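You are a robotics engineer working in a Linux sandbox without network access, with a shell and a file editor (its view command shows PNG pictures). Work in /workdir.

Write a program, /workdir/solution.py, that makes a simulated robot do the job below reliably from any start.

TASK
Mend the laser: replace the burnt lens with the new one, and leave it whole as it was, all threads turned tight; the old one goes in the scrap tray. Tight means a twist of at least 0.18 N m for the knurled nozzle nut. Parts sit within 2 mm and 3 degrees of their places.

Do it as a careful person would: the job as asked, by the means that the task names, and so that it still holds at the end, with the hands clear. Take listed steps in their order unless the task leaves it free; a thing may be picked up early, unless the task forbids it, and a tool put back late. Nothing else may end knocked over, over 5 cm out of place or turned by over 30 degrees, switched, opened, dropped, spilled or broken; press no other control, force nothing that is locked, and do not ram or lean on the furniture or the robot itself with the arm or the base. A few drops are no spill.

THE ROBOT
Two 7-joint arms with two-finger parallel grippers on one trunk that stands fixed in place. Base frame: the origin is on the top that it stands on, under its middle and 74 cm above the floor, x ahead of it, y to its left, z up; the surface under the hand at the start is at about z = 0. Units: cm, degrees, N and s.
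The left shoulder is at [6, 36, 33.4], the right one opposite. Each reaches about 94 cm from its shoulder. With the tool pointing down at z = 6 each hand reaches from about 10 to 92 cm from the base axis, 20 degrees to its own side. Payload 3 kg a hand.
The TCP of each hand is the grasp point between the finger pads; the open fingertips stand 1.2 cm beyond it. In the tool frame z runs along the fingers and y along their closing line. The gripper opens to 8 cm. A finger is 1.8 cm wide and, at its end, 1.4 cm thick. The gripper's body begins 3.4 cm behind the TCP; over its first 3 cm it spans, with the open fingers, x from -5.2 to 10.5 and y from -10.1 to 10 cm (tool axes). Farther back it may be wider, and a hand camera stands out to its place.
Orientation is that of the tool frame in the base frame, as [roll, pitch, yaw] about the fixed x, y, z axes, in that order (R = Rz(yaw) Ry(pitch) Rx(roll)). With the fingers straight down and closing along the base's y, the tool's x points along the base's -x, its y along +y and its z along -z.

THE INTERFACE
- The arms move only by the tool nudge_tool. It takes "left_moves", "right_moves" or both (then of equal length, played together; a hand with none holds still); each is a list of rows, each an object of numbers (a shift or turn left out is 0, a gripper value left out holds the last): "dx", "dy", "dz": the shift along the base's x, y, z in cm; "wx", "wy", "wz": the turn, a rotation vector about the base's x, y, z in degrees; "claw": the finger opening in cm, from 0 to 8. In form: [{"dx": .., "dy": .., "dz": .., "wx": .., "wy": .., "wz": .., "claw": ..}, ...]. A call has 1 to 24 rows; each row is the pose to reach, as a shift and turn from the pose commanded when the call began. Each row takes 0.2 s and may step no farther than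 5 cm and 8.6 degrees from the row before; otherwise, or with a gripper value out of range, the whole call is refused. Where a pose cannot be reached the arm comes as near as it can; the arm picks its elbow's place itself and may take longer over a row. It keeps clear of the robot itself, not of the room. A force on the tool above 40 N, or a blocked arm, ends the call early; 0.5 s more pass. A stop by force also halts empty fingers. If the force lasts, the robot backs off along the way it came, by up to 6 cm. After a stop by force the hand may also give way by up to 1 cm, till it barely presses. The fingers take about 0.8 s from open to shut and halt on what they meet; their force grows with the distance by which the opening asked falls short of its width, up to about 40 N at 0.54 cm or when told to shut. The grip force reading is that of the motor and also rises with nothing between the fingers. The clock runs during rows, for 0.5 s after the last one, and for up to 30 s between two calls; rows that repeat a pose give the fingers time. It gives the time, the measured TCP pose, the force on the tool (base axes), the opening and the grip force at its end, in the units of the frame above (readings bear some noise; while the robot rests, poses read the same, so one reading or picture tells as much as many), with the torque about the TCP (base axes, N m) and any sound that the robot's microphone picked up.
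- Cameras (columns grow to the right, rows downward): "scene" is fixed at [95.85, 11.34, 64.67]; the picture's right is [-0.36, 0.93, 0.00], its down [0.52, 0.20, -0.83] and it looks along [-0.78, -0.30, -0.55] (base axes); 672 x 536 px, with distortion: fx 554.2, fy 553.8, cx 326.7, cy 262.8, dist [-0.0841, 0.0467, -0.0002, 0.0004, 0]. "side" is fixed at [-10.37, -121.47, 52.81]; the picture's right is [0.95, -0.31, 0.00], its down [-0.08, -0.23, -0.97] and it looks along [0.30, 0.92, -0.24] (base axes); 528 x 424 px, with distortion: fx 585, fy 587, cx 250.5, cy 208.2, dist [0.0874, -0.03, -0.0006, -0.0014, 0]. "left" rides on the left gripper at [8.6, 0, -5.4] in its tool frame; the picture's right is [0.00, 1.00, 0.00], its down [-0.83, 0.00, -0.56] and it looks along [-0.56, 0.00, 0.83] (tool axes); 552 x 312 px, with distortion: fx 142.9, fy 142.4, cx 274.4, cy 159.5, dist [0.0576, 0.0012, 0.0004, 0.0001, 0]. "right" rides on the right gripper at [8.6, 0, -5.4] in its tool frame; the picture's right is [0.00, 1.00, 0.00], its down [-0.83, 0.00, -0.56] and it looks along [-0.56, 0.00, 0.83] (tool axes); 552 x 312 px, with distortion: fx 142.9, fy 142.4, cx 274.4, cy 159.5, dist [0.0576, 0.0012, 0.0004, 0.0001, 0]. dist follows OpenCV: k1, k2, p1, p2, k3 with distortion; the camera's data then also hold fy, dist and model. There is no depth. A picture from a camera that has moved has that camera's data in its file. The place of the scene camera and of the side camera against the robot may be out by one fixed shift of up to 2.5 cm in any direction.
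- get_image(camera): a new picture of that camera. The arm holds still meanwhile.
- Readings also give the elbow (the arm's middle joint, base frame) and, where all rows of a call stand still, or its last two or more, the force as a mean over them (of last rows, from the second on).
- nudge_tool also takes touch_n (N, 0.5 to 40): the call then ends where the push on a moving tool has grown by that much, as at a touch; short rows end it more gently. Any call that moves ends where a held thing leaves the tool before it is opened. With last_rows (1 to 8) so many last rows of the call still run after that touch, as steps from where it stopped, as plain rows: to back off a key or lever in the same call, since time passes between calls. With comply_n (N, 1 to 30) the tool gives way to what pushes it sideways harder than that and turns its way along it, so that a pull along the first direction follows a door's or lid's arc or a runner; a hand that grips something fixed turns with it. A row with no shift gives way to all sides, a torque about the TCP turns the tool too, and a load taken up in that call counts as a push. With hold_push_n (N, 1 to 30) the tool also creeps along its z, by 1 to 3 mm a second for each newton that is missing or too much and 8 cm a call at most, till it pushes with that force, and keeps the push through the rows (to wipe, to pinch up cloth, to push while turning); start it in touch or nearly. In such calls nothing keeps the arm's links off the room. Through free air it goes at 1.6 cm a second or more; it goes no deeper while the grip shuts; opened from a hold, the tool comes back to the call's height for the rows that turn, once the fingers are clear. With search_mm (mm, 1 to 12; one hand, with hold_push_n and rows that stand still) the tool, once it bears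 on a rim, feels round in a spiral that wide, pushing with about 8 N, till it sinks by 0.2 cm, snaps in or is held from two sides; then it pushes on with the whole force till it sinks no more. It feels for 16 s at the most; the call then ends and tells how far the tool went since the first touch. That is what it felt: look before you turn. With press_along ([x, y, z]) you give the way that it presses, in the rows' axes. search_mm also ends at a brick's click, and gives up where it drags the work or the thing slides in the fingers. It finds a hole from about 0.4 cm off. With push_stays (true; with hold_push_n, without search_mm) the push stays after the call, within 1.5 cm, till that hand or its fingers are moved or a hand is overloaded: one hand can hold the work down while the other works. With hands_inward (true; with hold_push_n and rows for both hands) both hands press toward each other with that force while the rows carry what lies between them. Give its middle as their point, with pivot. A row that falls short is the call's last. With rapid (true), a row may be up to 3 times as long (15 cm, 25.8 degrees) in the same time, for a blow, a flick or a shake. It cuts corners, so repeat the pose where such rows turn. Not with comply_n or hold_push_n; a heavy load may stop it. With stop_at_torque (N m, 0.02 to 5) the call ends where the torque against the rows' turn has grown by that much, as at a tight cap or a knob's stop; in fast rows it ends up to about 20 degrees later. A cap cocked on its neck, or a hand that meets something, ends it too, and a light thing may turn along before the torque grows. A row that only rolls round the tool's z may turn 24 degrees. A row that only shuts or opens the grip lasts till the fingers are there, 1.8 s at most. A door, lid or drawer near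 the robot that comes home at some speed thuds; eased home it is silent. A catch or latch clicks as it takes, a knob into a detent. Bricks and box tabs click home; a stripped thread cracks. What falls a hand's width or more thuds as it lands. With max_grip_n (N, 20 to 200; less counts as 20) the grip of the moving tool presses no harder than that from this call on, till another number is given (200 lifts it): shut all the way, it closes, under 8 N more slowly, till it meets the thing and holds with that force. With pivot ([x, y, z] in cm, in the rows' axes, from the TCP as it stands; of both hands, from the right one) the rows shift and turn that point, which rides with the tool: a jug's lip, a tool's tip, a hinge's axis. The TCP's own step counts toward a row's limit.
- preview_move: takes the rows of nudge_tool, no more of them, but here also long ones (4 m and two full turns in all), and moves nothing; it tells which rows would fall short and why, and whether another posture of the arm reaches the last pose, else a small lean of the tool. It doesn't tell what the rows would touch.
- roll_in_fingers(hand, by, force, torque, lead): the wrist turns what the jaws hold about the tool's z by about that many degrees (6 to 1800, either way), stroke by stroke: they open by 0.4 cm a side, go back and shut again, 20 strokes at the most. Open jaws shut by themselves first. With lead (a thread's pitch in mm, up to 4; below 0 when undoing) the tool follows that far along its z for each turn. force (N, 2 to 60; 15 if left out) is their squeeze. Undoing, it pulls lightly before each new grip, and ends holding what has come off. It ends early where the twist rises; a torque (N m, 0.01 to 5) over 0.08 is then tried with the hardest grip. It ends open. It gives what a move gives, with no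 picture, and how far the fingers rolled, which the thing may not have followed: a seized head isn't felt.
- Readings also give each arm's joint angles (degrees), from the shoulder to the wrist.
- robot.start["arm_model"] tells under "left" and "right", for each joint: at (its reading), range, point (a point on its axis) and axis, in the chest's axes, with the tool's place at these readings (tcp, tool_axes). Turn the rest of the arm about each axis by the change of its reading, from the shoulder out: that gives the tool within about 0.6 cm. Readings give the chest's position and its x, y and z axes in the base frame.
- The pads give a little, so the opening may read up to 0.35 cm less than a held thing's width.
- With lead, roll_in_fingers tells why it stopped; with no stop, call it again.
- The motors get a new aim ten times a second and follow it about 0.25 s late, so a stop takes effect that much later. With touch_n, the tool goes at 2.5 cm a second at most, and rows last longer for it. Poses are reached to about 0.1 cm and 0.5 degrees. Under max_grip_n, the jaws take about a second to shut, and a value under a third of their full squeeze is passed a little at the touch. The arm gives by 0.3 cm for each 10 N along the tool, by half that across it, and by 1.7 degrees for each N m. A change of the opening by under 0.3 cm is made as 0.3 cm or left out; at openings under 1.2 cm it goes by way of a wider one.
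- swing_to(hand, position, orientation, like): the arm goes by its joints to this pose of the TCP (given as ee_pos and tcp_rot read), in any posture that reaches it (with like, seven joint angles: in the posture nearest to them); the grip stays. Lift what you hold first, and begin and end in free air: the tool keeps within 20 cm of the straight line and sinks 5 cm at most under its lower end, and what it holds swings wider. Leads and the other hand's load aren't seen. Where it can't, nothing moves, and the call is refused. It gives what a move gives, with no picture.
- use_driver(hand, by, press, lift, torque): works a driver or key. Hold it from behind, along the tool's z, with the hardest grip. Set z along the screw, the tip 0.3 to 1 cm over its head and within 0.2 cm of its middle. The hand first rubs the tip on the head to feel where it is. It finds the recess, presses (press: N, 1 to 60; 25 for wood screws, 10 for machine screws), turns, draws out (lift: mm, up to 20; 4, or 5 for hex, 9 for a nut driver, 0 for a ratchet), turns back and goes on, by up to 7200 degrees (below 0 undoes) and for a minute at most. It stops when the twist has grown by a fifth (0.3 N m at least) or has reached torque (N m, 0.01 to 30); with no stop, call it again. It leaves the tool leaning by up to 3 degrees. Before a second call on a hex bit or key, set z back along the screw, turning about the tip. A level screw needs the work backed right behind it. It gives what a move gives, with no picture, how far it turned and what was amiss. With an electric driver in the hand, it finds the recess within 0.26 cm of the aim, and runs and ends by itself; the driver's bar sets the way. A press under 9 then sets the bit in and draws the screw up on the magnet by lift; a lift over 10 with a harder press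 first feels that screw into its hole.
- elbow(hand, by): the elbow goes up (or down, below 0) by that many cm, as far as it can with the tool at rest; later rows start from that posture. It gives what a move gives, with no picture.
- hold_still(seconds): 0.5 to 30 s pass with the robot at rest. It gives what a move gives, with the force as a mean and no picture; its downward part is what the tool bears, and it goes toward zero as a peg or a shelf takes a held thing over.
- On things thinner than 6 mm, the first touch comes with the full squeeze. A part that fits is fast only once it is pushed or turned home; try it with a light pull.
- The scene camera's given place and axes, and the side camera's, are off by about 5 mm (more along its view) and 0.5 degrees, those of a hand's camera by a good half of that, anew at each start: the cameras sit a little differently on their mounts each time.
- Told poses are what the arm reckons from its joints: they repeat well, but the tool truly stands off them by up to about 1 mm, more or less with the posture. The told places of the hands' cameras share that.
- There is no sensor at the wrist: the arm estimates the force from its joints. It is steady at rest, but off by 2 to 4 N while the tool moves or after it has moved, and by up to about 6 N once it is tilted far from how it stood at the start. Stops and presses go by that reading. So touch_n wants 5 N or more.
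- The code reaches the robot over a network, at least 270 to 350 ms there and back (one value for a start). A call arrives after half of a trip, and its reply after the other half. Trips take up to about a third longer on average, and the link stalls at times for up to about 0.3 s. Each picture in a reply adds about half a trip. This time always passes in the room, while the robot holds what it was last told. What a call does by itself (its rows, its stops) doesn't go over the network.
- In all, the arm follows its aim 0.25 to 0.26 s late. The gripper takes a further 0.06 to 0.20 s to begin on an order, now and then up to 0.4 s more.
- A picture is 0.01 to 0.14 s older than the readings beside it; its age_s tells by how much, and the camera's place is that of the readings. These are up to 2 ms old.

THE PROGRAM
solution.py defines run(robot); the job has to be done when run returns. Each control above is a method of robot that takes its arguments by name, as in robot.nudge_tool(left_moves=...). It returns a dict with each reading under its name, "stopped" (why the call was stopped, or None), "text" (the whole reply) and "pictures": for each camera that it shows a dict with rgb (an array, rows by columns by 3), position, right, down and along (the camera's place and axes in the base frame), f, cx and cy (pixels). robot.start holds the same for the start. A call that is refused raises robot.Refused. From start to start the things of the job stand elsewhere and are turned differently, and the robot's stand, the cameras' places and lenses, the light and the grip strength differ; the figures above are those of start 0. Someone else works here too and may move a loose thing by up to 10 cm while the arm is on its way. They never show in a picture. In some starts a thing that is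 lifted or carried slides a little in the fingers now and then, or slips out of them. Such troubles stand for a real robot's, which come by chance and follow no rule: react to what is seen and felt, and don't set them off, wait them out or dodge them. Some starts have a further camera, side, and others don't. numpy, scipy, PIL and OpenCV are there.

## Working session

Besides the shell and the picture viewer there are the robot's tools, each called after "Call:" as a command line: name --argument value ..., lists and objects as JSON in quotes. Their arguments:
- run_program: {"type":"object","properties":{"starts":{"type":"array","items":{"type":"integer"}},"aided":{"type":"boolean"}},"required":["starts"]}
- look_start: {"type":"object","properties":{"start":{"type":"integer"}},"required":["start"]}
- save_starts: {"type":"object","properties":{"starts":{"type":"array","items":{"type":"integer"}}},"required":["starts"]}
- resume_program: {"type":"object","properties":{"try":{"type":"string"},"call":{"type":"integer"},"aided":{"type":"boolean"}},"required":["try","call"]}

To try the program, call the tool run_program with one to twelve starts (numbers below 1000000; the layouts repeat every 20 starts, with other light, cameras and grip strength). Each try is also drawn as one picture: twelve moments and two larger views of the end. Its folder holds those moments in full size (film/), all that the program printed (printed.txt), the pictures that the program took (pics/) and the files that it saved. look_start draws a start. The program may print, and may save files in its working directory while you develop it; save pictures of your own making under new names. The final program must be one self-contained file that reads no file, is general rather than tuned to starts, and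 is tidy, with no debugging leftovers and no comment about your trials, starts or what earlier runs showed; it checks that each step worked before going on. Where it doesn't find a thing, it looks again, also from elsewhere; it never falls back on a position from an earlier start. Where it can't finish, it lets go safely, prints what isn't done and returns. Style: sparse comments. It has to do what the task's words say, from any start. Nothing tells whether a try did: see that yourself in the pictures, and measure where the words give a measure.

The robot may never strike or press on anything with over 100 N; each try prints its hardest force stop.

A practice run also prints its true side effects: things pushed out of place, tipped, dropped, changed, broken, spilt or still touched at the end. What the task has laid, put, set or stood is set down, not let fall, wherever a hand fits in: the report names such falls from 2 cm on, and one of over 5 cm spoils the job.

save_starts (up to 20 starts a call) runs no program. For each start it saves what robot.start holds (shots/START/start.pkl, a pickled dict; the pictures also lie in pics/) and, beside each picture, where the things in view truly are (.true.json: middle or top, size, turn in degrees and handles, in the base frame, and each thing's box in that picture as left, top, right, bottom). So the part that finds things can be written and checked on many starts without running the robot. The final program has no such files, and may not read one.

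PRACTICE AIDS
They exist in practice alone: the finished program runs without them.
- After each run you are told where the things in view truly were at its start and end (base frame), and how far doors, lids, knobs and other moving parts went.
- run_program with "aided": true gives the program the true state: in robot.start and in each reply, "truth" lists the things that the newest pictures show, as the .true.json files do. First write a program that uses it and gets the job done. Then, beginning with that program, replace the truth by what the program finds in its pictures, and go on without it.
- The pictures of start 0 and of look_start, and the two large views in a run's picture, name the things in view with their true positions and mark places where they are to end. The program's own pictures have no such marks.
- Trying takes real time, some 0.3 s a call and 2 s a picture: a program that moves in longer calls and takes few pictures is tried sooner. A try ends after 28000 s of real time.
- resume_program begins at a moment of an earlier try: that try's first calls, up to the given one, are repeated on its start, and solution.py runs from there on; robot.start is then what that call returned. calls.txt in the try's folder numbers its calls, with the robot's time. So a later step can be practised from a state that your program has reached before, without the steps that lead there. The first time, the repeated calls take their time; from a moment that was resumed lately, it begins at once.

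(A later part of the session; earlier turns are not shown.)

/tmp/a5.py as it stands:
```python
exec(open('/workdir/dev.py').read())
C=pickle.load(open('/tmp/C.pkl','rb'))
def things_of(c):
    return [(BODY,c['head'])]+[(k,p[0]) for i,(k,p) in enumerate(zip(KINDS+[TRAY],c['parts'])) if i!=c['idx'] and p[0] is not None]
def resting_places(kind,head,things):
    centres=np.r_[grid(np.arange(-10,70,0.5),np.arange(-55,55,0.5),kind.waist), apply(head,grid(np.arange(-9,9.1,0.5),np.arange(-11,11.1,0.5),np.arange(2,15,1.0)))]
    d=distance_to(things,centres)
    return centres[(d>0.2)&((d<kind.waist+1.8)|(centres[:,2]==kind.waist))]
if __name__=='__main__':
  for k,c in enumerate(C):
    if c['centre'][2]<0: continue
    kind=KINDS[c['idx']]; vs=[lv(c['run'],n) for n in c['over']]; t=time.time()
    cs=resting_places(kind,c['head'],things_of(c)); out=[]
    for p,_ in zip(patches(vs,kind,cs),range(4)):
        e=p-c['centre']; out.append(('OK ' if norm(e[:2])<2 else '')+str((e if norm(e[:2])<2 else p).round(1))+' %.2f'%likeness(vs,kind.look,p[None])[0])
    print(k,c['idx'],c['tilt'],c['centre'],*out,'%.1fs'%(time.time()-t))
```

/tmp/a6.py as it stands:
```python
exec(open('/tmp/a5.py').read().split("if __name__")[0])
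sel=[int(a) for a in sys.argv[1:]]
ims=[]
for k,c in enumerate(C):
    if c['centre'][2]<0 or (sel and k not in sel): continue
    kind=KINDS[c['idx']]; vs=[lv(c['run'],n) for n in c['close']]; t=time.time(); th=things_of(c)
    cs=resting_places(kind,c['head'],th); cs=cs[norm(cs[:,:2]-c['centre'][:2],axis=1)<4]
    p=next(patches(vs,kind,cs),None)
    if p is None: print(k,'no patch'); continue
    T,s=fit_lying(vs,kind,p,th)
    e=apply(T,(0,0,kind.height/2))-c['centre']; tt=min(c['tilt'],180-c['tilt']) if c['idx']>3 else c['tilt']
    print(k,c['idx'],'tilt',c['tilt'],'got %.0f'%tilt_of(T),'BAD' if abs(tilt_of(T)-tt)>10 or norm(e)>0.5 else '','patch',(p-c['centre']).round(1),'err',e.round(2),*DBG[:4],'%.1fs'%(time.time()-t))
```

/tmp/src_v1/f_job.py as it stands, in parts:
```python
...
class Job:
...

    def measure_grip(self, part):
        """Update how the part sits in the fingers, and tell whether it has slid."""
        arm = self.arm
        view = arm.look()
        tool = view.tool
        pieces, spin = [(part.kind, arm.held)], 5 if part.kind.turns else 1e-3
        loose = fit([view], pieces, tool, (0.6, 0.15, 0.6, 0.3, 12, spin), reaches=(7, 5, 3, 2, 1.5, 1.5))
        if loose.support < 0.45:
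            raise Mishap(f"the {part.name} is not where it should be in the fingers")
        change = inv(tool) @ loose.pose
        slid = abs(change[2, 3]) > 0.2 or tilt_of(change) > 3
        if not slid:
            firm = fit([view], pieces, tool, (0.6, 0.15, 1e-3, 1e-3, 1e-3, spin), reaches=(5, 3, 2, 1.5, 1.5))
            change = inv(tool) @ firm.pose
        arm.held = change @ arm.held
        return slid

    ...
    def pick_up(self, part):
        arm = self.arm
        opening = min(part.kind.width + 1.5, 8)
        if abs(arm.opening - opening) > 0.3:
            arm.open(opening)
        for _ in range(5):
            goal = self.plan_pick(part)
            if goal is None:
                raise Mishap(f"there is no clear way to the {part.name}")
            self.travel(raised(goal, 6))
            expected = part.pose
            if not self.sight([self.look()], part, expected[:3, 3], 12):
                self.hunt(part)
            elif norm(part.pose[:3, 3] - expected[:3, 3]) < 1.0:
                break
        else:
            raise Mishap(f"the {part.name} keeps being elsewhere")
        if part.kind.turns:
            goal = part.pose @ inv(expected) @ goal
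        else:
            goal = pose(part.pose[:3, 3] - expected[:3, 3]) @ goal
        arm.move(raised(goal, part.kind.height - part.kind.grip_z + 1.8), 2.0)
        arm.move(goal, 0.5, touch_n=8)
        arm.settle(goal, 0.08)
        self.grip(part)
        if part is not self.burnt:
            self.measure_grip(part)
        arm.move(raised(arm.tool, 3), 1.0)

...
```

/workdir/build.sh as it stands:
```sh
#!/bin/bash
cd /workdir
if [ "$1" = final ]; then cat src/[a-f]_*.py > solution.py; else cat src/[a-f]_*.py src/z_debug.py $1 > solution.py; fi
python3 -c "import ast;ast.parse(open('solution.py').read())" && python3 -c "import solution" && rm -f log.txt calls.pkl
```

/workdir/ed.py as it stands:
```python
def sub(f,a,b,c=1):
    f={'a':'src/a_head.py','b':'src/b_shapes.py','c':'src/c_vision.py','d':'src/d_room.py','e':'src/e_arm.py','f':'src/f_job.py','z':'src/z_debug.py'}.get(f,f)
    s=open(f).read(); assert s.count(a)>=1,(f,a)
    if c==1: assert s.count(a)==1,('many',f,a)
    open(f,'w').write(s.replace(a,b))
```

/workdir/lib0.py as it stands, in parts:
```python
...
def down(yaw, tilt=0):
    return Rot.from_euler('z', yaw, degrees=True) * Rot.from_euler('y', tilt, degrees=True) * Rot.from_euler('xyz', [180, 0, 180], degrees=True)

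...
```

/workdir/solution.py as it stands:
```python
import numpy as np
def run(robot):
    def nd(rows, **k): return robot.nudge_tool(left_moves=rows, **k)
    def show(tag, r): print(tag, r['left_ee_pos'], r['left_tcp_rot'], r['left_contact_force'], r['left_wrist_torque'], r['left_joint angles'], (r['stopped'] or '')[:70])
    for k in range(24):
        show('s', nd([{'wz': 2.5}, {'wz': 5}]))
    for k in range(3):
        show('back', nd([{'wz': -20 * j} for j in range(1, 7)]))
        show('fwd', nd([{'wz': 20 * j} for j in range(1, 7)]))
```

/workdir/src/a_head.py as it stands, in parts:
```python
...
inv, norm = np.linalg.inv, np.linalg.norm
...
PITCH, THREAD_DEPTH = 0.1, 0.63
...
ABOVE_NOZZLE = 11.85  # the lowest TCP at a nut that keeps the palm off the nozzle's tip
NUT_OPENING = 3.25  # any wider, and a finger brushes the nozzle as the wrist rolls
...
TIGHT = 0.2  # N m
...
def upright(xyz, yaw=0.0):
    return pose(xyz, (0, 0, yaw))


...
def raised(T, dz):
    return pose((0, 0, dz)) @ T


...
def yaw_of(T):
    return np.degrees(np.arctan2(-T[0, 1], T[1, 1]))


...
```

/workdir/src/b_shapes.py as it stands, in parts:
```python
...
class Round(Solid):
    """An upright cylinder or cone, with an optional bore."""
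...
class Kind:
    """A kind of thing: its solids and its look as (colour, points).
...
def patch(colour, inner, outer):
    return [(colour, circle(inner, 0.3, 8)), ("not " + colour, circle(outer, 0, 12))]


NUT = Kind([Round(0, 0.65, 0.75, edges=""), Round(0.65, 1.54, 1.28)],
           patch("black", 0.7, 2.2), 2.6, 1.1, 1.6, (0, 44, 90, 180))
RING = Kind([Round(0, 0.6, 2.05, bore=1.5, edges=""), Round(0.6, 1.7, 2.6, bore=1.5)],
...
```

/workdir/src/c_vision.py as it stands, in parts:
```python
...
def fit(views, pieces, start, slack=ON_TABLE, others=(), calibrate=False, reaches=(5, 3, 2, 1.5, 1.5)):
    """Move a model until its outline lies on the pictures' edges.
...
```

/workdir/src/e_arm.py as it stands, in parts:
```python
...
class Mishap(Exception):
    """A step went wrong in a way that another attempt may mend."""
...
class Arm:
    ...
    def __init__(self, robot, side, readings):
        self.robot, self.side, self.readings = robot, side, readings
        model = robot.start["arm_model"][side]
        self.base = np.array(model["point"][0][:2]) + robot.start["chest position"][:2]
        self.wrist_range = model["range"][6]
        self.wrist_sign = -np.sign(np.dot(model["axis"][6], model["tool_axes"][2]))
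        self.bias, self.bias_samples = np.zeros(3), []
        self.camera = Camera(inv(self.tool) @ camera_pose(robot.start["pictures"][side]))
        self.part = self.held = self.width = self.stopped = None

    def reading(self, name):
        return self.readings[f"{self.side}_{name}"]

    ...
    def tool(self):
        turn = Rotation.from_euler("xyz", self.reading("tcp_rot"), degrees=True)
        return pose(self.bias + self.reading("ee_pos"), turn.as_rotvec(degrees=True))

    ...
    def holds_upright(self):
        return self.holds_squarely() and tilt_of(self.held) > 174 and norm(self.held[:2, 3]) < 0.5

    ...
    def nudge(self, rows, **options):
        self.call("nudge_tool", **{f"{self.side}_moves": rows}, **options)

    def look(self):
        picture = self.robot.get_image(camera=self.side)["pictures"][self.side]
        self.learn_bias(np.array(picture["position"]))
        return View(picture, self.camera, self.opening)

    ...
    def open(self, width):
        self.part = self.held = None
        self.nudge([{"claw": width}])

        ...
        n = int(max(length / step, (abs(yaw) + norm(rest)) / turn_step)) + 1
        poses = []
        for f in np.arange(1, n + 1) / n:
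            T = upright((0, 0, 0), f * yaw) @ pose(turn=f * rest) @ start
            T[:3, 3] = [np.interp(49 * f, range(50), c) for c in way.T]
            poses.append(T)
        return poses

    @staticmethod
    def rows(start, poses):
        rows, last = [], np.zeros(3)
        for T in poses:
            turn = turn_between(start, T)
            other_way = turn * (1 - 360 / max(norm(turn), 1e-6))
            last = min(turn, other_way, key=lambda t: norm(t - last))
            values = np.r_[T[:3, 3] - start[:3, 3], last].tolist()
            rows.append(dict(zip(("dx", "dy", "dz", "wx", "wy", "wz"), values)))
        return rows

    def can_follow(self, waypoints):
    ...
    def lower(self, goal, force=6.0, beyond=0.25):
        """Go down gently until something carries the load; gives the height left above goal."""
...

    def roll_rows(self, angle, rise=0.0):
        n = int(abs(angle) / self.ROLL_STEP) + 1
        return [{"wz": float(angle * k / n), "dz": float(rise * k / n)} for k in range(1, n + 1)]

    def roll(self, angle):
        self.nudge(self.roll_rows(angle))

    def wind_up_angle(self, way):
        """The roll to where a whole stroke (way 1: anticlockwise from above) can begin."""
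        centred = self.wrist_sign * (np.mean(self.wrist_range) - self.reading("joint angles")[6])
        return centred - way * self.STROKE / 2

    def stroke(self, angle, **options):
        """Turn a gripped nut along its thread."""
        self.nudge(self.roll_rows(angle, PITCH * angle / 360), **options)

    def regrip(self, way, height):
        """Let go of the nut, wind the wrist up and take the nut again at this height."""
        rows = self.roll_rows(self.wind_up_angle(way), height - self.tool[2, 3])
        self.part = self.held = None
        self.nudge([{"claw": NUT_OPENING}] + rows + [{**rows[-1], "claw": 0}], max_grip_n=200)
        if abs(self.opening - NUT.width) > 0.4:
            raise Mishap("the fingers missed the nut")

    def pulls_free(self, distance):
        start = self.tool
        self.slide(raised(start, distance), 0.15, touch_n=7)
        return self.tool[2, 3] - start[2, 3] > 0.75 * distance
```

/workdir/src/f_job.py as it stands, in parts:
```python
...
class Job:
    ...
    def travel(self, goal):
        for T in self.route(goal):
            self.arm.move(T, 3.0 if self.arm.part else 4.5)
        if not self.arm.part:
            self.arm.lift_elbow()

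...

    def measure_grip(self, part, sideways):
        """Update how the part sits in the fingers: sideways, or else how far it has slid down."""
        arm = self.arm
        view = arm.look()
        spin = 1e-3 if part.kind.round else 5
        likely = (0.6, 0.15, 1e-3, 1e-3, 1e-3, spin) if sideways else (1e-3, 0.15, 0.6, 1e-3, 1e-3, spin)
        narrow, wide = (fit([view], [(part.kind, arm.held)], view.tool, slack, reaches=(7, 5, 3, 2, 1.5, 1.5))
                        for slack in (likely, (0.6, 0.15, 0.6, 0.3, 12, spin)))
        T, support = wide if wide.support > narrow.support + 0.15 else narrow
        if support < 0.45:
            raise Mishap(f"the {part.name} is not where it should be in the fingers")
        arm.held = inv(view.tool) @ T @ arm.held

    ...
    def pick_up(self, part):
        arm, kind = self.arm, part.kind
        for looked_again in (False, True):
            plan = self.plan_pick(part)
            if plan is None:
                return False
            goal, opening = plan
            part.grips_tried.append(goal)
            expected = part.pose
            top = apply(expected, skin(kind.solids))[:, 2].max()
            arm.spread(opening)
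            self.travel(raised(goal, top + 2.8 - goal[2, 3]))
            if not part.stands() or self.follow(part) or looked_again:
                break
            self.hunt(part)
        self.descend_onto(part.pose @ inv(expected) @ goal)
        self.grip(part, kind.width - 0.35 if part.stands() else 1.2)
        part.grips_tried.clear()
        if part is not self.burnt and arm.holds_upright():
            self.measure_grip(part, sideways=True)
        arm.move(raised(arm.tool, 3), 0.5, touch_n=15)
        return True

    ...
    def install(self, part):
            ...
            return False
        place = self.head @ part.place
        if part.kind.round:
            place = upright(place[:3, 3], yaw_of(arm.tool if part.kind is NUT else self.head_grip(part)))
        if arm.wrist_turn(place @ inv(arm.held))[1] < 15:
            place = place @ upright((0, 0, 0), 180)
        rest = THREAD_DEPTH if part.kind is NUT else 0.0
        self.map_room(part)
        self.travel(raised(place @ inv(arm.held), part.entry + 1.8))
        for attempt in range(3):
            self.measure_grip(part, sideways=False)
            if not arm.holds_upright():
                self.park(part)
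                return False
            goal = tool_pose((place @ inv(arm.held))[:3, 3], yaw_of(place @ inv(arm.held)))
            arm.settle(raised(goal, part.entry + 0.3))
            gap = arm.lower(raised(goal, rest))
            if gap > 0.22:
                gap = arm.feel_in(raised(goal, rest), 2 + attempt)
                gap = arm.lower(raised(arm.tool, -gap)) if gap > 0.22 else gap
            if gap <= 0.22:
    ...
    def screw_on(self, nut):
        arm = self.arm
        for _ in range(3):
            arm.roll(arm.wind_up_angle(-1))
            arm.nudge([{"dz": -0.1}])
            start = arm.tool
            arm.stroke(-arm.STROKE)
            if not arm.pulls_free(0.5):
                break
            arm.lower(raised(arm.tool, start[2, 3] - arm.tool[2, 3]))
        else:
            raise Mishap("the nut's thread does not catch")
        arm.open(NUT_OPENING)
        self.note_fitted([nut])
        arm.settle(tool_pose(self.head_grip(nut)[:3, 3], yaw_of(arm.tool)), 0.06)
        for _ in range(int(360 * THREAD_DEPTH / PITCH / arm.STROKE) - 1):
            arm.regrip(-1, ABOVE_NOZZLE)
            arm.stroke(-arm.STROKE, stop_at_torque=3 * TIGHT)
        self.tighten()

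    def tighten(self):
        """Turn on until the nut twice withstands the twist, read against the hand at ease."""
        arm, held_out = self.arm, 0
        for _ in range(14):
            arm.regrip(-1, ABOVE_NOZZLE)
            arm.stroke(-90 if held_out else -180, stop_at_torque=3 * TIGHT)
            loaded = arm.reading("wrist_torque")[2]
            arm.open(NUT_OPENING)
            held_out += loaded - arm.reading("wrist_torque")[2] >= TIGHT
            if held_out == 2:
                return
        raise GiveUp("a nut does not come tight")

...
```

```bash
cd /workdir; cat > /tmp/e1.py <<'EOF'
exec(open('/workdir/ed.py').read())
sub('b','''NUT = Kind([Round(0, 0.65, 0.75, edges=""), Round(0.65, 1.54, 1.28)],
           patch("black", 0.7, 2.2), 2.6, 1.1, 1.6, (0, 44, 90, 180))''',
'''NUT = Kind([Round(0, 0.65, 0.75, edges=""), Round(0.65, 1.62, 1.28, edges="bottom sides"),
            Round(1.4, 1.62, 1.24, bore=0.35, edges="top")],
           patch("black", 0.7, 2.2), 2.6, 1.1, 1.6, (0, 44, 90, 180))''')
sub('f','''    def measure_grip(self, part, sideways):
        """Update how the part sits in the fingers: sideways, or else how far it has slid down."""
        arm = self.arm
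        view = arm.look()
        spin = 1e-3 if part.kind.round else 5
        likely = (0.6, 0.15, 1e-3, 1e-3, 1e-3, spin) if sideways else (1e-3, 0.15, 0.6, 1e-3, 1e-3, spin)
        narrow, wide = (fit([view], [(part.kind, arm.held)], view.tool, slack, reaches=(7, 5, 3, 2, 1.5, 1.5))
                        for slack in (likely, (0.6, 0.15, 0.6, 0.3, 12, spin)))
        T, support = wide if wide.support > narrow.support + 0.15 else narrow
''','''    def measure_grip(self, part):
        """Update how the part sits in the fingers: most likely it has only slid down, if at all."""
        arm = self.arm
        view = arm.look()
        spin = 1e-3 if part.kind.round else 5
        slid, moved = (fit([view], [(part.kind, arm.held)], view.tool, slack, reaches=(7, 5, 3, 2, 1.5, 1.5))
                       for slack in ((1e-3, 0.15, 0.6, 1e-3, 1e-3, spin), (0.6, 0.15, 0.6, 0.3, 12, spin)))
        T, support = moved if slid.support < min(0.6, moved.support - 0.15) else slid
''')
sub('f','''        if part is not self.burnt and arm.holds_upright():
            self.measure_grip(part, sideways=True)
''','')
sub('f','self.measure_grip(part, sideways=False)','self.measure_grip(part)')
sub('f','''        self.travel(raised(place @ inv(arm.held), part.entry + 1.8))
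''','''        self.travel(raised(place @ inv(arm.held), part.entry + 1.8))
        if part.kind is NUT:
            arm.roll(arm.wind_up_angle(-1))
            place = upright(place[:3, 3], yaw_of(arm.tool))
''')
sub('f','''            arm.roll(arm.wind_up_angle(-1))
            arm.nudge([{"dz": -0.1}])
            start = arm.tool
            arm.stroke(-arm.STROKE)
            if not arm.pulls_free(0.5):
                break
            arm.lower(raised(arm.tool, start[2, 3] - arm.tool[2, 3]))
''','''            arm.nudge([{"dz": -0.1}])
            start = arm.tool
            arm.stroke(-arm.STROKE)
            if not arm.pulls_free(0.5):
                break
            arm.roll(arm.wind_up_angle(-1))
            arm.lower(start)
''')
sub('f','''        """Turn on until the nut twice withstands the twist, read against the hand at ease."""
        arm, held_out = self.arm, 0
        for _ in range(14):
            arm.regrip(-1, ABOVE_NOZZLE)
            arm.stroke(-90 if held_out else -180, stop_at_torque=3 * TIGHT)
            loaded = arm.reading("wrist_torque")[2]
            arm.open(NUT_OPENING)
            held_out += loaded - arm.reading("wrist_torque")[2] >= TIGHT
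            if held_out == 2:
                return
''','''        """Turn on in short steps until the nut keeps withstanding the twist as the pads creep round it."""
        arm, withstood = self.arm, []
        for _ in range(5):
            arm.regrip(-1, ABOVE_NOZZLE)
            for _ in range(int(arm.STROKE / 20)):
                arm.stroke(-20, step=11)
                withstood.append(arm.twist() >= TIGHT)
                if sum(withstood[-7:]) >= 3:
                    arm.open(NUT_OPENING)
                    return
''')
sub('e','''    def roll_rows(self, angle, rise=0.0):
        n = int(abs(angle) / self.ROLL_STEP) + 1
''','''    @staticmethod
    def roll_rows(angle, rise=0.0, step=ROLL_STEP):
        n = int(abs(angle) / step) + 1
''')
sub('e','''    def stroke(self, angle, **options):
        """Turn a gripped nut along its thread."""
        self.nudge(self.roll_rows(angle, PITCH * angle / 360), **options)
''','''    def stroke(self, angle, step=ROLL_STEP, **options):
        """Turn a gripped nut along its thread."""
        self.nudge(self.roll_rows(angle, PITCH * angle / 360, step), **options)

    def twist(self):
        """The torque against a clockwise turn, over what the wrist lately read at ease."""
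        return self.reading("wrist_torque")[2] - np.mean(self.idle_torques[-4:])
''')
sub('e','''            raise Mishap("the fingers missed the nut")
''','''            raise Mishap("the fingers missed the nut")
        self.idle_torques.append(self.reading("wrist_torque")[2])
''')
sub('e','''        self.bias, self.bias_samples = np.zeros(3), []
''','''        self.bias, self.bias_samples, self.idle_torques = np.zeros(3), [], []
''')
EOF
python3 /tmp/e1.py; sed -i "s/,\*DBG\[:4\]//" /tmp/a6.py; time python3 /tmp/a6.py | cut -c1-140
```

```text
0 1 tilt 180 got 180  patch [-0.1 -0.   0.3] err [-0.13  0.01  0.01] 1.6s
1 2 tilt 11 got 11  patch [ 0.1 -0.2 -0.9] err [-0.11  0.01 -0.07] 3.0s
2 3 tilt 0 got 0  patch [-0.  -0.   0.3] err [-0.11 -0.03 -0.05] 1.9s
3 4 tilt 0 got 0  patch [-0.1  0.1 -0.1] err [-0.1   0.16 -0.05] 1.3s
4 5 tilt 171 got 12  patch [ 0.2 -0.5  0.6] err [-0.18 -0.04 -0.15] 1.2s
5 0 tilt 180 got 180  patch [0.1 0.2 0.3] err [0.1  0.07 0.01] 1.6s
6 1 tilt 0 got 2  patch [ 0.  -0.1  0.4] err [ 0.12  0.05 -0.01] 0.9s
7 2 tilt 0 got 0  patch [ 0.5  0.1 -0.4] err [-0.08 -0.06  0.01] 3.0s
8 3 tilt 38 got 39  patch [-0.   0.   0.2] err [-0.07 -0.09 -0.01] 1.4s
9 4 tilt 0 got 4  patch [ 0.  -0.1  0.9] err [-0.16  0.06 -0.19] 0.9s
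10 5 tilt 0 got 0  patch [0.2 0.2 0.5] err [-0.14 -0.04 -0.07] 0.8s
12 1 tilt 90 got 90  patch [-0.2 -0.1 -0.2] err [-0.14 -0.07 -0.02] 1.6s
13 3 tilt 0 got 0  patch [-0.2  0.   0.3] err [-0.08 -0.17 -0.05] 1.9s
14 4 tilt 90 got 90 BAD patch [-1.   3.3 -4.1] err [-1.01  3.49 -6.  ] 1.4s
15 5 tilt 28 got 29  patch [ 0.7 -1.3 -1. ] err [-0.05 -0.07 -0.08] 1.3s
16 0 tilt 0 got 0  patch [-0.2  0.2  0.4] err [-0.12 -0.04  0.03] 0.9s
17 1 tilt 0 got 0  patch [-0.1  0.2  0.3] err [-0.13 -0.01  0.01] 1.4s
18 2 tilt 112 got 112  patch [0.3 0.1 0.9] err [-0.07 -0.04  0.01] 3.1s
19 3 tilt 0 got 0  patch [-0.1 -0.1  0.3] err [-0.13 -0.06 -0.05] 1.8s
20 4 tilt 180 got 0  patch [-0.2  0.1 -0. ] err [-0.14 -0.03 -0.05] 1.2s
21 0 tilt 44 got 44  patch [-0.2  0.8  0. ] err [ 0.08 -0.15  0.  ] 1.6s
22 1 tilt 44 got 44  patch [ 0.2 -0.1  0. ] err [ 0.01 -0.13  0.  ] 1.5s
23 3 tilt 0 got 1  patch [0.1 0.1 1.2] err [ 0.09 -0.13 -0.09] 1.3s
24 5 tilt 0 got 1  patch [0.2 0.1 1.1] err [ 0.07 -0.08 -0.09] 0.8s
25 0 tilt 90 got 90  patch [-0.1  0.4 -0.2] err [ 0.01  0.09 -0.02] 1.5s
26 1 tilt 180 got 180  patch [0.4 0.2 0.3] err [0.11 0.13 0.01] 1.6s
27 2 tilt 140 got 112 BAD patch [ 0.6 -1.2 -0.1] err [ 0.7  -1.07 -0.99] 3.1s
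28 3 tilt 180 got 180  patch [0.2 0.  0.2] err [ 0.15  0.14 -0.05] 2.0s
29 4 tilt 0 got 0  patch [ 0.1  0.2 -0. ] err [ 0.1   0.27 -0.05] 1.3s
30 5 tilt 14 got 14  patch [0.1 0.5 0.1] err [ 0.09  0.08 -0.08] 0.8s
31 0 tilt 180 got 180  patch [-0.1  0.1  0.3] err [-0.15  0.04  0.01] 1.6s
32 1 tilt 0 got 1  patch [-0.2  0.   0.4] err [-0.17  0.05 -0.01] 0.9s
33 3 tilt 0 got 0  patch [-0.1  0.1  0.3] err [-0.07  0.02 -0.05] 2.0s
34 4 tilt 169 got 7  patch [ 0.1 -0.1  0.6] err [-0.2   0.06 -0.12] 1.3s
35 5 tilt 144 got 30  patch [ 0.  -0.5  0.4] err [-0.1   0.08 -0.18] 1.4s
36 0 tilt 180 got 180  patch [ 0.1 -0.1  0.3] err [ 0.07 -0.01  0.01] 1.7s
37 3 tilt 180 got 180  patch [0.  0.  0.2] err [ 0.05  0.06 -0.05] 2.2s
38 4 tilt 168 got 9  patch [ 0.3 -0.   0.1] err [ 0.06 -0.02 -0.13] 1.3s
39 5 tilt 158 got 24  patch [0.2 0.2 0.2] err [ 0.03 -0.02 -0.03] 1.4s
40 0 tilt 180 got 180  patch [-0.1  0.1  0.3] err [0.08 0.   0.01] 1.8s
real	1m5.590s
user	1m5.518s
sys	0m0.128s
```

```bash
cd /workdir; ./build.sh && echo built
```

```text
built
```

Call:
run_program --starts '[0,2,4,5,9,11,12,13,15,16,18,19]' --aided true

```text
start 0: the program ran to its end; ended at 479 s after 226 calls; force stops 0; side effects: none; picture: runs/020_start0/film.png
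truly, at the start (base frame, cm): lens middle [15.6, -23.1, 1.0], turned -178.0 degrees; pressure ring middle [31.0, -11.0, 8.1], turned -90.0 degrees; gas nozzle middle [31.0, -11.0, 12.0], turned -90.0 degrees; knurled nozzle nut middle [31.0, -5.5, 10.6], turned -90.0 degrees; knurled nozzle nut middle [31.0, -16.5, 10.6], turned -90.0 degrees; burnt lens middle [31.0, -11.0, 6.9], turned -90.0 degrees; scrap tray top [31.0, 19.0, 0.4], turned -90.0 degrees; leaflet middle [62.3, -4.1, 13.3], turned -93.0 degrees; scrap tray middle [31.0, 19.0, 1.4], turned -90.0 degrees
truly, at the end (base frame, cm): lens middle [15.6, -23.1, 1.0], turned -178.0 degrees; pressure ring middle [31.0, -11.0, 8.1], turned -90.0 degrees; gas nozzle middle [31.0, -11.0, 12.0], turned -90.0 degrees; knurled nozzle nut middle [23.9, 5.9, 0.8], turned -54.0 degrees; knurled nozzle nut middle [17.8, -10.2, 0.8], turned -28.0 degrees; burnt lens middle [31.0, -11.0, 6.9], turned -90.0 degrees; scrap tray top [31.0, 19.0, 0.4], turned -90.0 degrees; scrap tray middle [31.0, 19.0, 1.4], turned -90.0 degrees; leaflet middle [62.3, -4.1, 13.3], turned -93.0 degrees
the nozzle nut slipped; trying again
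the nozzle nut slipped; trying again
the left hand was held up on its way; trying again
the left hand was held up on its way; trying again
the left hand was held up on its way; trying again
the left hand was held up on its way; trying again
the left hand was held up on its way; trying again
the left hand was held up on its way; trying again
the left hand was held up on its way; trying again
the left hand was held up on its way; trying again
the left hand was held up on its way; trying again
the left hand was held up on its way; trying again
the left hand was held up on its way; trying again
the left hand was held up on its way; trying again
the left hand was held up on its way; trying again
the left hand was held up on its way; trying again
Stopped: the gas nozzle could not be handled. Not done: take off the gas nozzle; take off the pressure ring; put the burnt lens in the scrap tray; fit the new lens; fit the pressure ring; fit the gas nozzle; fit the nozzle nut; fit the nozzle nut; check the head

start 2: the program ran to its end; ended at 738 s after 340 calls; force stops 0; side effects: none; picture: runs/020_start2/film.png
truly, at the start (base frame, cm): lens middle [29.9, -28.3, 1.0], turned -42.0 degrees; pressure ring middle [26.0, -6.0, 8.1], turned -90.0 degrees; gas nozzle middle [26.0, -6.0, 12.0], turned -90.0 degrees; knurled nozzle nut middle [26.0, -0.5, 10.6], turned -90.0 degrees; knurled nozzle nut middle [26.0, -11.5, 10.6], turned -90.0 degrees; burnt lens middle [26.0, -6.0, 6.9], turned -90.0 degrees; scrap tray top [26.0, 24.0, 0.4], turned -90.0 degrees; leaflet middle [56.7, -4.0, 13.3], turned -106.0 degrees
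truly, at the end (base frame, cm): lens middle [26.0, -6.0, 6.9], turned -43.0 degrees; pressure ring middle [26.0, -6.0, 8.1], turned -90.0 degrees; gas nozzle middle [26.0, -6.0, 12.0], turned -91.0 degrees; knurled nozzle nut middle [26.0, -0.5, 10.6], turned 60.0 degrees; knurled nozzle nut middle [26.0, -11.5, 10.6], turned 4.0 degrees; burnt lens middle [26.1, 24.0, 1.4], turned -45.0 degrees; scrap tray top [26.0, 24.0, 0.4], turned -90.0 degrees; leaflet middle [56.7, -4.0, 13.3], turned -106.0 degrees; scrap tray middle [26.0, 24.0, 1.4], turned -90.0 degrees
The lens is replaced and the head is whole and tight.

start 4: the program ran to its end; ended at 815 s after 438 calls; force stops 2, the hardest at 50 N; side effects: pressed on steel wall with the arm or base; picture: runs/020_start4/film.png
truly, at the start (base frame, cm): lens middle [4.7, -20.3, 1.0], turned 161.0 degrees; pressure ring middle [21.0, -11.0, 8.1], turned -90.0 degrees; gas nozzle middle [21.0, -11.0, 12.0], turned -90.0 degrees; knurled nozzle nut middle [21.0, -5.5, 10.6], turned -90.0 degrees; knurled nozzle nut middle [21.0, -16.5, 10.6], turned -90.0 degrees; burnt lens middle [21.0, -11.0, 6.9], turned -90.0 degrees; scrap tray top [21.0, 19.0, 0.4], turned -90.0 degrees; leaflet middle [52.7, 0.3, 13.3], turned -102.0 degrees
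truly, at the end (base frame, cm): lens middle [4.7, -20.3, 1.0], turned 161.0 degrees; pressure ring middle [34.1, 10.1, 0.9], turned -130.0 degrees; gas nozzle middle [24.1, 4.1, 3.0], turned -10.0 degrees; knurled nozzle nut middle [34.1, 4.1, 0.8], turned 10.0 degrees; knurled nozzle nut middle [34.1, -26.0, 0.8], turned 13.0 degrees; burnt lens middle [21.1, 19.3, 1.4], turned 5.0 degrees; scrap tray top [21.0, 19.0, 0.4], turned -90.0 degrees; leaflet middle [52.7, 0.3, 13.3], turned -102.0 degrees; scrap tray middle [21.0, 19.0, 1.4], turned -90.0 degrees
the left hand was held up on its way; trying again
the left hand was held up on its way; trying again
the left hand was held up on its way; trying again
the left hand was held up on its way; trying again
the left hand was held up on its way; trying again
the left hand was held up on its way; trying again
the left hand was held up on its way; trying again
the left hand was held up on its way; trying again
the left hand was held up on its way; trying again
the left hand was held up on its way; trying again
the left hand was held up on its way; trying again
the left hand was held up on its way; trying again
the left hand was held up on its way; trying again
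the left hand was held up on its way; trying again
Stopped: the new lens could not be handled. Not done: fit the new lens; fit the pressure ring; fit the gas nozzle; fit the nozzle nut; fit the nozzle nut; check the head

start 5: the program ran to its end; ended at 766 s after 350 calls; force stops 0; side effects: none; picture: runs/020_start5/film.png
truly, at the start (base frame, cm): lens middle [26.5, -20.1, 1.0], turned 138.0 degrees; pressure ring middle [26.0, -1.0, 8.1], turned -90.0 degrees; gas nozzle middle [26.0, -1.0, 12.0], turned -90.0 degrees; knurled nozzle nut middle [26.0, 4.5, 10.6], turned -90.0 degrees; knurled nozzle nut middle [26.0, -6.5, 10.6], turned -90.0 degrees; burnt lens middle [26.0, -1.0, 6.9], turned -90.0 degrees; scrap tray top [26.0, 29.0, 0.4], turned -90.0 degrees; leaflet middle [55.1, -5.6, 13.3], turned -100.0 degrees; torch middle [63.0, 43.0, 2.2], turned -70.0 degrees
truly, at the end (base frame, cm): lens middle [26.0, -0.9, 6.9], turned 178.0 degrees; pressure ring middle [26.0, -0.9, 8.1], turned -80.0 degrees; gas nozzle middle [26.0, -1.0, 12.0], turned -90.0 degrees; knurled nozzle nut middle [26.0, 4.5, 10.6], turned 141.0 degrees; knurled nozzle nut middle [26.0, -6.5, 10.6], turned -9.0 degrees; burnt lens middle [26.0, 29.2, 1.4], turned -134.0 degrees; scrap tray top [26.0, 29.0, 0.4], turned -90.0 degrees; leaflet middle [55.1, -5.6, 13.3], turned -100.0 degrees; scrap tray middle [26.0, 29.0, 1.4], turned -90.0 degrees
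The lens is replaced and the head is whole and tight.

start 9: the program ran to its end; ended at 387 s after 187 calls; force stops 26, the hardest at 50 N; side effects: none; picture: runs/020_start9/film.png
truly, at the start (base frame, cm): lens middle [35.2, -19.2, 1.0], turned -6.0 degrees; pressure ring middle [26.0, -6.0, 8.1], turned -90.0 degrees; gas nozzle middle [26.0, -6.0, 12.0], turned -90.0 degrees; knurled nozzle nut middle [26.0, -0.5, 10.6], turned -90.0 degrees; knurled nozzle nut middle [26.0, -11.5, 10.6], turned -90.0 degrees; burnt lens middle [26.0, -6.0, 6.9], turned -90.0 degrees; scrap tray top [26.0, 24.0, 0.4], turned -90.0 degrees; leaflet middle [53.1, 4.9, 13.3], turned -86.0 degrees; torch middle [63.0, 38.0, 2.2], turned -70.0 degrees
truly, at the end (base frame, cm): lens middle [35.2, -19.2, 1.0], turned -6.0 degrees; pressure ring middle [26.0, -6.0, 8.1], turned -90.0 degrees; gas nozzle middle [26.0, -6.0, 12.0], turned -90.0 degrees; knurled nozzle nut middle [66.3, 56.3, 1.1], turned 124.0 degrees; knurled nozzle nut middle [13.9, -10.0, 0.8], turned 18.0 degrees; burnt lens middle [26.0, -6.0, 6.9], turned -90.0 degrees; scrap tray top [26.0, 24.0, 0.4], turned -90.0 degrees; scrap tray middle [26.0, 24.0, 1.4], turned -90.0 degrees; torch middle [63.0, 38.0, 2.2], turned -70.0 degrees
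the nozzle nut slipped; trying again
the left hand was held up on its way; trying again
the left hand was held up on its way; trying again
the left hand was held up on its way; trying again
the left hand was held up on its way; trying again
the left hand was held up on its way; trying again
the left hand was held up on its way; trying again
the left hand was held up on its way; trying again
the left hand was held up on its way; trying again
the left hand was held up on its way; trying again
the left hand was held up on its way; trying again
the left hand was held up on its way; trying again
the left hand was held up on its way; trying again
the left hand was held up on its way; trying again
Stopped: the nozzle nut could not be handled. Not done: take off the nozzle nut; take off the gas nozzle; take off the pressure ring; put the burnt lens in the scrap tray; fit the new lens; fit the pressure ring; fit the gas nozzle; fit the nozzle nut; fit the nozzle nut; check the head

start 11: the program ran to its end; ended at 860 s after 430 calls; force stops 0; side effects: none; picture: runs/020_start11/film.png
truly, at the start (base frame, cm): lens middle [22.3, -29.3, 1.0], turned -81.0 degrees; pressure ring middle [31.0, -6.0, 8.1], turned -90.0 degrees; gas nozzle middle [31.0, -6.0, 12.0], turned -90.0 degrees; knurled nozzle nut middle [31.0, -0.5, 10.6], turned -90.0 degrees; knurled nozzle nut middle [31.0, -11.5, 10.6], turned -90.0 degrees; burnt lens middle [31.0, -6.0, 6.9], turned -90.0 degrees; scrap tray top [31.0, 24.0, 0.4], turned -90.0 degrees; leaflet middle [61.6, -6.1, 13.3], turned -73.0 degrees
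truly, at the end (base frame, cm): lens middle [31.0, -6.0, 6.9], turned -60.0 degrees; pressure ring middle [31.1, -6.0, 8.1], turned -85.0 degrees; gas nozzle middle [31.0, -6.0, 12.0], turned -89.0 degrees; knurled nozzle nut middle [31.0, -0.5, 10.6], turned 51.0 degrees; knurled nozzle nut middle [31.0, -11.5, 10.6], turned 39.0 degrees; burnt lens middle [31.6, 23.3, 1.4], turned -137.0 degrees; scrap tray top [31.0, 24.0, 0.4], turned -90.0 degrees; scrap tray middle [31.0, 24.0, 1.4], turned -90.0 degrees; leaflet middle [61.6, -6.1, 13.3], turned -73.0 degrees
The lens is replaced and the head is whole and tight.

start 12: the program ran to its end; ended at 757 s after 360 calls; force stops 0; side effects: none; picture: runs/020_start12/film.png
truly, at the start (base frame, cm): lens middle [20.7, -4.7, 1.0], turned 71.0 degrees; pressure ring middle [31.0, -11.0, 8.1], turned -90.0 degrees; gas nozzle middle [31.0, -11.0, 12.0], turned -90.0 degrees; knurled nozzle nut middle [31.0, -5.5, 10.6], turned -90.0 degrees; knurled nozzle nut middle [31.0, -16.5, 10.6], turned -90.0 degrees; burnt lens middle [31.0, -11.0, 6.9], turned -90.0 degrees; scrap tray top [31.0, 19.0, 0.4], turned -90.0 degrees; leaflet middle [55.9, -4.2, 13.3], turned -89.0 degrees; torch middle [68.0, 33.0, 2.2], turned -70.0 degrees
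truly, at the end (base frame, cm): lens middle [31.0, -11.0, 6.9], turned -19.0 degrees; pressure ring middle [31.0, -11.0, 8.1], turned -90.0 degrees; gas nozzle middle [31.0, -11.0, 12.0], turned -90.0 degrees; knurled nozzle nut middle [31.0, -5.5, 10.6], turned 151.0 degrees; knurled nozzle nut middle [31.0, -16.5, 10.6], turned 13.0 degrees; burnt lens middle [30.8, 19.1, 1.4], turned -45.0 degrees; scrap tray top [31.0, 19.0, 0.4], turned -90.0 degrees; leaflet middle [55.9, -4.2, 13.3], turned -89.0 degrees; scrap tray middle [31.0, 19.0, 1.4], turned -90.0 degrees
The lens is replaced and the head is whole and tight.

start 13: the program ran to its end; ended at 864 s after 444 calls; force stops 0; side effects: none; picture: runs/020_start13/film.png
truly, at the start (base frame, cm): lens middle [14.1, -0.5, 1.0], turned -116.0 degrees; pressure ring middle [26.0, 4.0, 8.1], turned -90.0 degrees; gas nozzle middle [26.0, 4.0, 12.0], turned -90.0 degrees; knurled nozzle nut middle [26.0, 9.5, 10.6], turned -90.0 degrees; knurled nozzle nut middle [26.0, -1.5, 10.6], turned -90.0 degrees; burnt lens middle [26.0, 4.0, 6.9], turned -90.0 degrees; scrap tray top [26.0, 34.0, 0.4], turned -90.0 degrees; leaflet middle [58.2, -5.2, 13.3], turned -101.0 degrees; torch middle [63.0, 48.0, 2.2], turned -70.0 degrees; scrap tray middle [26.0, 34.0, 1.4], turned -90.0 degrees
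truly, at the end (base frame, cm): lens middle [26.0, 4.1, 6.9], turned 115.0 degrees; pressure ring middle [26.1, 4.1, 8.1], turned -90.0 degrees; gas nozzle middle [25.9, 4.1, 12.0], turned -90.0 degrees; knurled nozzle nut middle [26.0, 9.5, 10.6], turned 18.0 degrees; knurled nozzle nut middle [26.0, -1.5, 10.6], turned 38.0 degrees; burnt lens middle [26.0, 34.1, 1.4], turned -145.0 degrees; scrap tray top [26.0, 34.0, 0.4], turned -90.0 degrees; scrap tray middle [26.0, 34.0, 1.4], turned -90.0 degrees; leaflet middle [58.2, -5.2, 13.3], turned -101.0 degrees
the pressure ring slipped; trying again
the new lens slipped; trying again
the gas nozzle slipped; trying again
The lens is replaced and the head is whole and tight.

start 15: the program ran to its end; ended at 781 s after 371 calls; force stops 0; side effects: none; picture: runs/020_start15/film.png
truly, at the start (base frame, cm): lens middle [15.8, -24.2, 1.0], turned 79.0 degrees; pressure ring middle [31.0, -6.0, 8.1], turned -90.0 degrees; gas nozzle middle [31.0, -6.0, 12.0], turned -90.0 degrees; knurled nozzle nut middle [31.0, -0.5, 10.6], turned -90.0 degrees; knurled nozzle nut middle [31.0, -11.5, 10.6], turned -90.0 degrees; burnt lens middle [31.0, -6.0, 6.9], turned -90.0 degrees; scrap tray top [31.0, 24.0, 0.4], turned -90.0 degrees; leaflet middle [55.0, -4.5, 13.3], turned -85.0 degrees
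truly, at the end (base frame, cm): lens middle [31.0, -6.0, 6.9], turned -43.0 degrees; pressure ring middle [31.0, -6.0, 8.1], turned -90.0 degrees; gas nozzle middle [31.0, -6.0, 12.0], turned -90.0 degrees; knurled nozzle nut middle [31.0, -0.5, 10.6], turned 37.0 degrees; knurled nozzle nut middle [31.0, -11.5, 10.6], turned -18.0 degrees; burnt lens middle [30.8, 24.0, 1.4], turned -45.0 degrees; scrap tray top [31.0, 24.0, 0.4], turned -90.0 degrees; leaflet middle [55.9, -4.5, 13.3], turned -87.0 degrees; scrap tray middle [31.0, 24.0, 1.4], turned -90.0 degrees
The lens is replaced and the head is whole and tight.

start 16: the program ran to its end; ended at 774 s after 374 calls; force stops 0; side effects: none; picture: runs/020_start16/film.png
truly, at the start (base frame, cm): lens middle [21.0, -24.6, 1.0], turned -130.0 degrees; pressure ring middle [31.0, -11.0, 8.1], turned -90.0 degrees; gas nozzle middle [31.0, -11.0, 12.0], turned -90.0 degrees; knurled nozzle nut middle [31.0, -5.5, 10.6], turned -90.0 degrees; knurled nozzle nut middle [31.0, -16.5, 10.6], turned -90.0 degrees; burnt lens middle [31.0, -11.0, 6.9], turned -90.0 degrees; scrap tray top [31.0, 19.0, 0.4], turned -90.0 degrees; leaflet middle [54.4, -11.4, 13.3], turned -79.0 degrees; scrap tray middle [31.0, 19.0, 1.4], turned -90.0 degrees
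truly, at the end (base frame, cm): lens middle [31.0, -11.0, 6.9], turned -130.0 degrees; pressure ring middle [31.0, -11.0, 8.1], turned -110.0 degrees; gas nozzle middle [31.0, -11.0, 12.0], turned -90.0 degrees; knurled nozzle nut middle [31.0, -5.5, 10.6], turned 28.0 degrees; knurled nozzle nut middle [31.0, -16.5, 10.6], turned 6.0 degrees; burnt lens middle [31.0, 19.2, 1.4], turned -135.0 degrees; scrap tray top [31.0, 19.0, 0.4], turned -90.0 degrees; leaflet middle [54.4, -11.4, 13.3], turned -79.0 degrees; scrap tray middle [31.0, 19.0, 1.4], turned -90.0 degrees
The lens is replaced and the head is whole and tight.

start 18: the program ran to its end; ended at 308 s after 137 calls; force stops 0; side effects: none; picture: runs/020_start18/film.png
truly, at the start (base frame, cm): lens middle [22.0, -19.9, 1.0], turned 33.0 degrees; pressure ring middle [31.0, -11.0, 8.1], turned -90.0 degrees; gas nozzle middle [31.0, -11.0, 12.0], turned -90.0 degrees; knurled nozzle nut middle [31.0, -5.5, 10.6], turned -90.0 degrees; knurled nozzle nut middle [31.0, -16.5, 10.6], turned -90.0 degrees; burnt lens middle [31.0, -11.0, 6.9], turned -90.0 degrees; scrap tray top [31.0, 19.0, 0.4], turned -90.0 degrees; leaflet middle [61.2, -13.7, 13.3], turned -92.0 degrees; torch middle [68.0, 33.0, 2.2], turned -70.0 degrees; scrap tray middle [31.0, 19.0, 1.4], turned -90.0 degrees
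truly, at the end (base frame, cm): lens middle [22.0, -19.9, 1.0], turned 33.0 degrees; pressure ring middle [28.0, 3.9, 0.9], turned -90.0 degrees; gas nozzle middle [42.1, 1.9, 3.0], turned -50.0 degrees; knurled nozzle nut middle [20.1, 0.0, 0.8], turned -6.0 degrees; knurled nozzle nut middle [18.2, -10.1, 0.8], turned -8.0 degrees; burnt lens middle [30.9, -11.0, 7.0], turned -90.0 degrees; scrap tray top [31.0, 19.0, 0.4], turned -90.0 degrees; scrap tray middle [31.0, 19.0, 1.4], turned -90.0 degrees; leaflet middle [61.2, -13.7, 13.3], turned -92.0 degrees
Stopped: the left hand was held up on its way. Not done: put the burnt lens in the scrap tray; fit the new lens; fit the pressure ring; fit the gas nozzle; fit the nozzle nut; fit the nozzle nut; check the head

start 19: the program ran to its end; ended at 737 s after 351 calls; force stops 0; side effects: none; picture: runs/020_start19/film.png
truly, at the start (base frame, cm): lens middle [38.5, -22.5, 1.0], turned 180.0 degrees; pressure ring middle [31.0, -1.0, 8.1], turned -90.0 degrees; gas nozzle middle [31.0, -1.0, 12.0], turned -90.0 degrees; knurled nozzle nut middle [31.0, 4.5, 10.6], turned -90.0 degrees; knurled nozzle nut middle [31.0, -6.5, 10.6], turned -90.0 degrees; burnt lens middle [31.0, -1.0, 6.9], turned -90.0 degrees; scrap tray top [31.0, 29.0, 0.4], turned -90.0 degrees; scrap tray middle [31.0, 29.0, 1.4], turned -90.0 degrees; leaflet middle [65.0, -2.4, 13.3], turned -93.0 degrees; torch middle [68.0, 43.0, 2.2], turned -70.0 degrees
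truly, at the end (base frame, cm): lens middle [31.1, -1.0, 6.9], turned 180.0 degrees; pressure ring middle [31.1, -1.0, 8.1], turned -110.0 degrees; gas nozzle middle [31.0, -1.0, 12.0], turned -90.0 degrees; knurled nozzle nut middle [31.0, 4.5, 10.6], turned 84.0 degrees; knurled nozzle nut middle [31.0, -6.5, 10.6], turned -12.0 degrees; burnt lens middle [31.2, 29.1, 1.4], turned -45.0 degrees; scrap tray top [31.0, 29.0, 0.4], turned -90.0 degrees; scrap tray middle [31.0, 29.0, 1.4], turned -90.0 degrees; leaflet middle [65.0, -2.4, 13.3], turned -93.0 degrees
The lens is replaced and the head is whole and tight.
```

```bash
cd /workdir; cat > /tmp/sh.sh <<'EOF'
#!/bin/bash
# run, first line, last line
sed -n "$2,$3p" /workdir/runs/$1/log.txt | sed -e 's/ Tz [-0-9.]*//' -e 's/ g [0-9.]* / /' -e 's/(the readings are from.*//' -e 's/stopped in row/row/' -e 's/the force on the tool//' | cut -c1-${4:-215}
EOF
chmod +x /tmp/sh.sh; for s in 0 4 9 18; do grep -n '!!' runs/020_start$s/log.txt | head -4 | cut -c1-100; done
```

```text
66:[131|55] !! the nozzle nut slipped; trying again
137:[277|116] !! the nozzle nut slipped; trying again
203:[418|172] !! the left hand was held up on its way; trying again
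210:[423|176] !! the left hand was held up on its way; trying again
281:[500|244] !! the left hand was held up on its way; trying again
360:[614|311] !! the left hand was held up on its way; trying again
375:[635|323] !! the left hand was held up on its way; trying again
389:[653|334] !! the left hand was held up on its way; trying again
101:[216|87] !! the nozzle nut slipped; trying again
128:[256|108] !! the left hand was held up on its way; trying again
135:[261|112] !! the left hand was held up on its way; trying again
150:[284|124] !! the left hand was held up on its way; trying again
156:[305|135] !! Stopped: the left hand was held up on its way. Not done: put the burnt lens in the 
```

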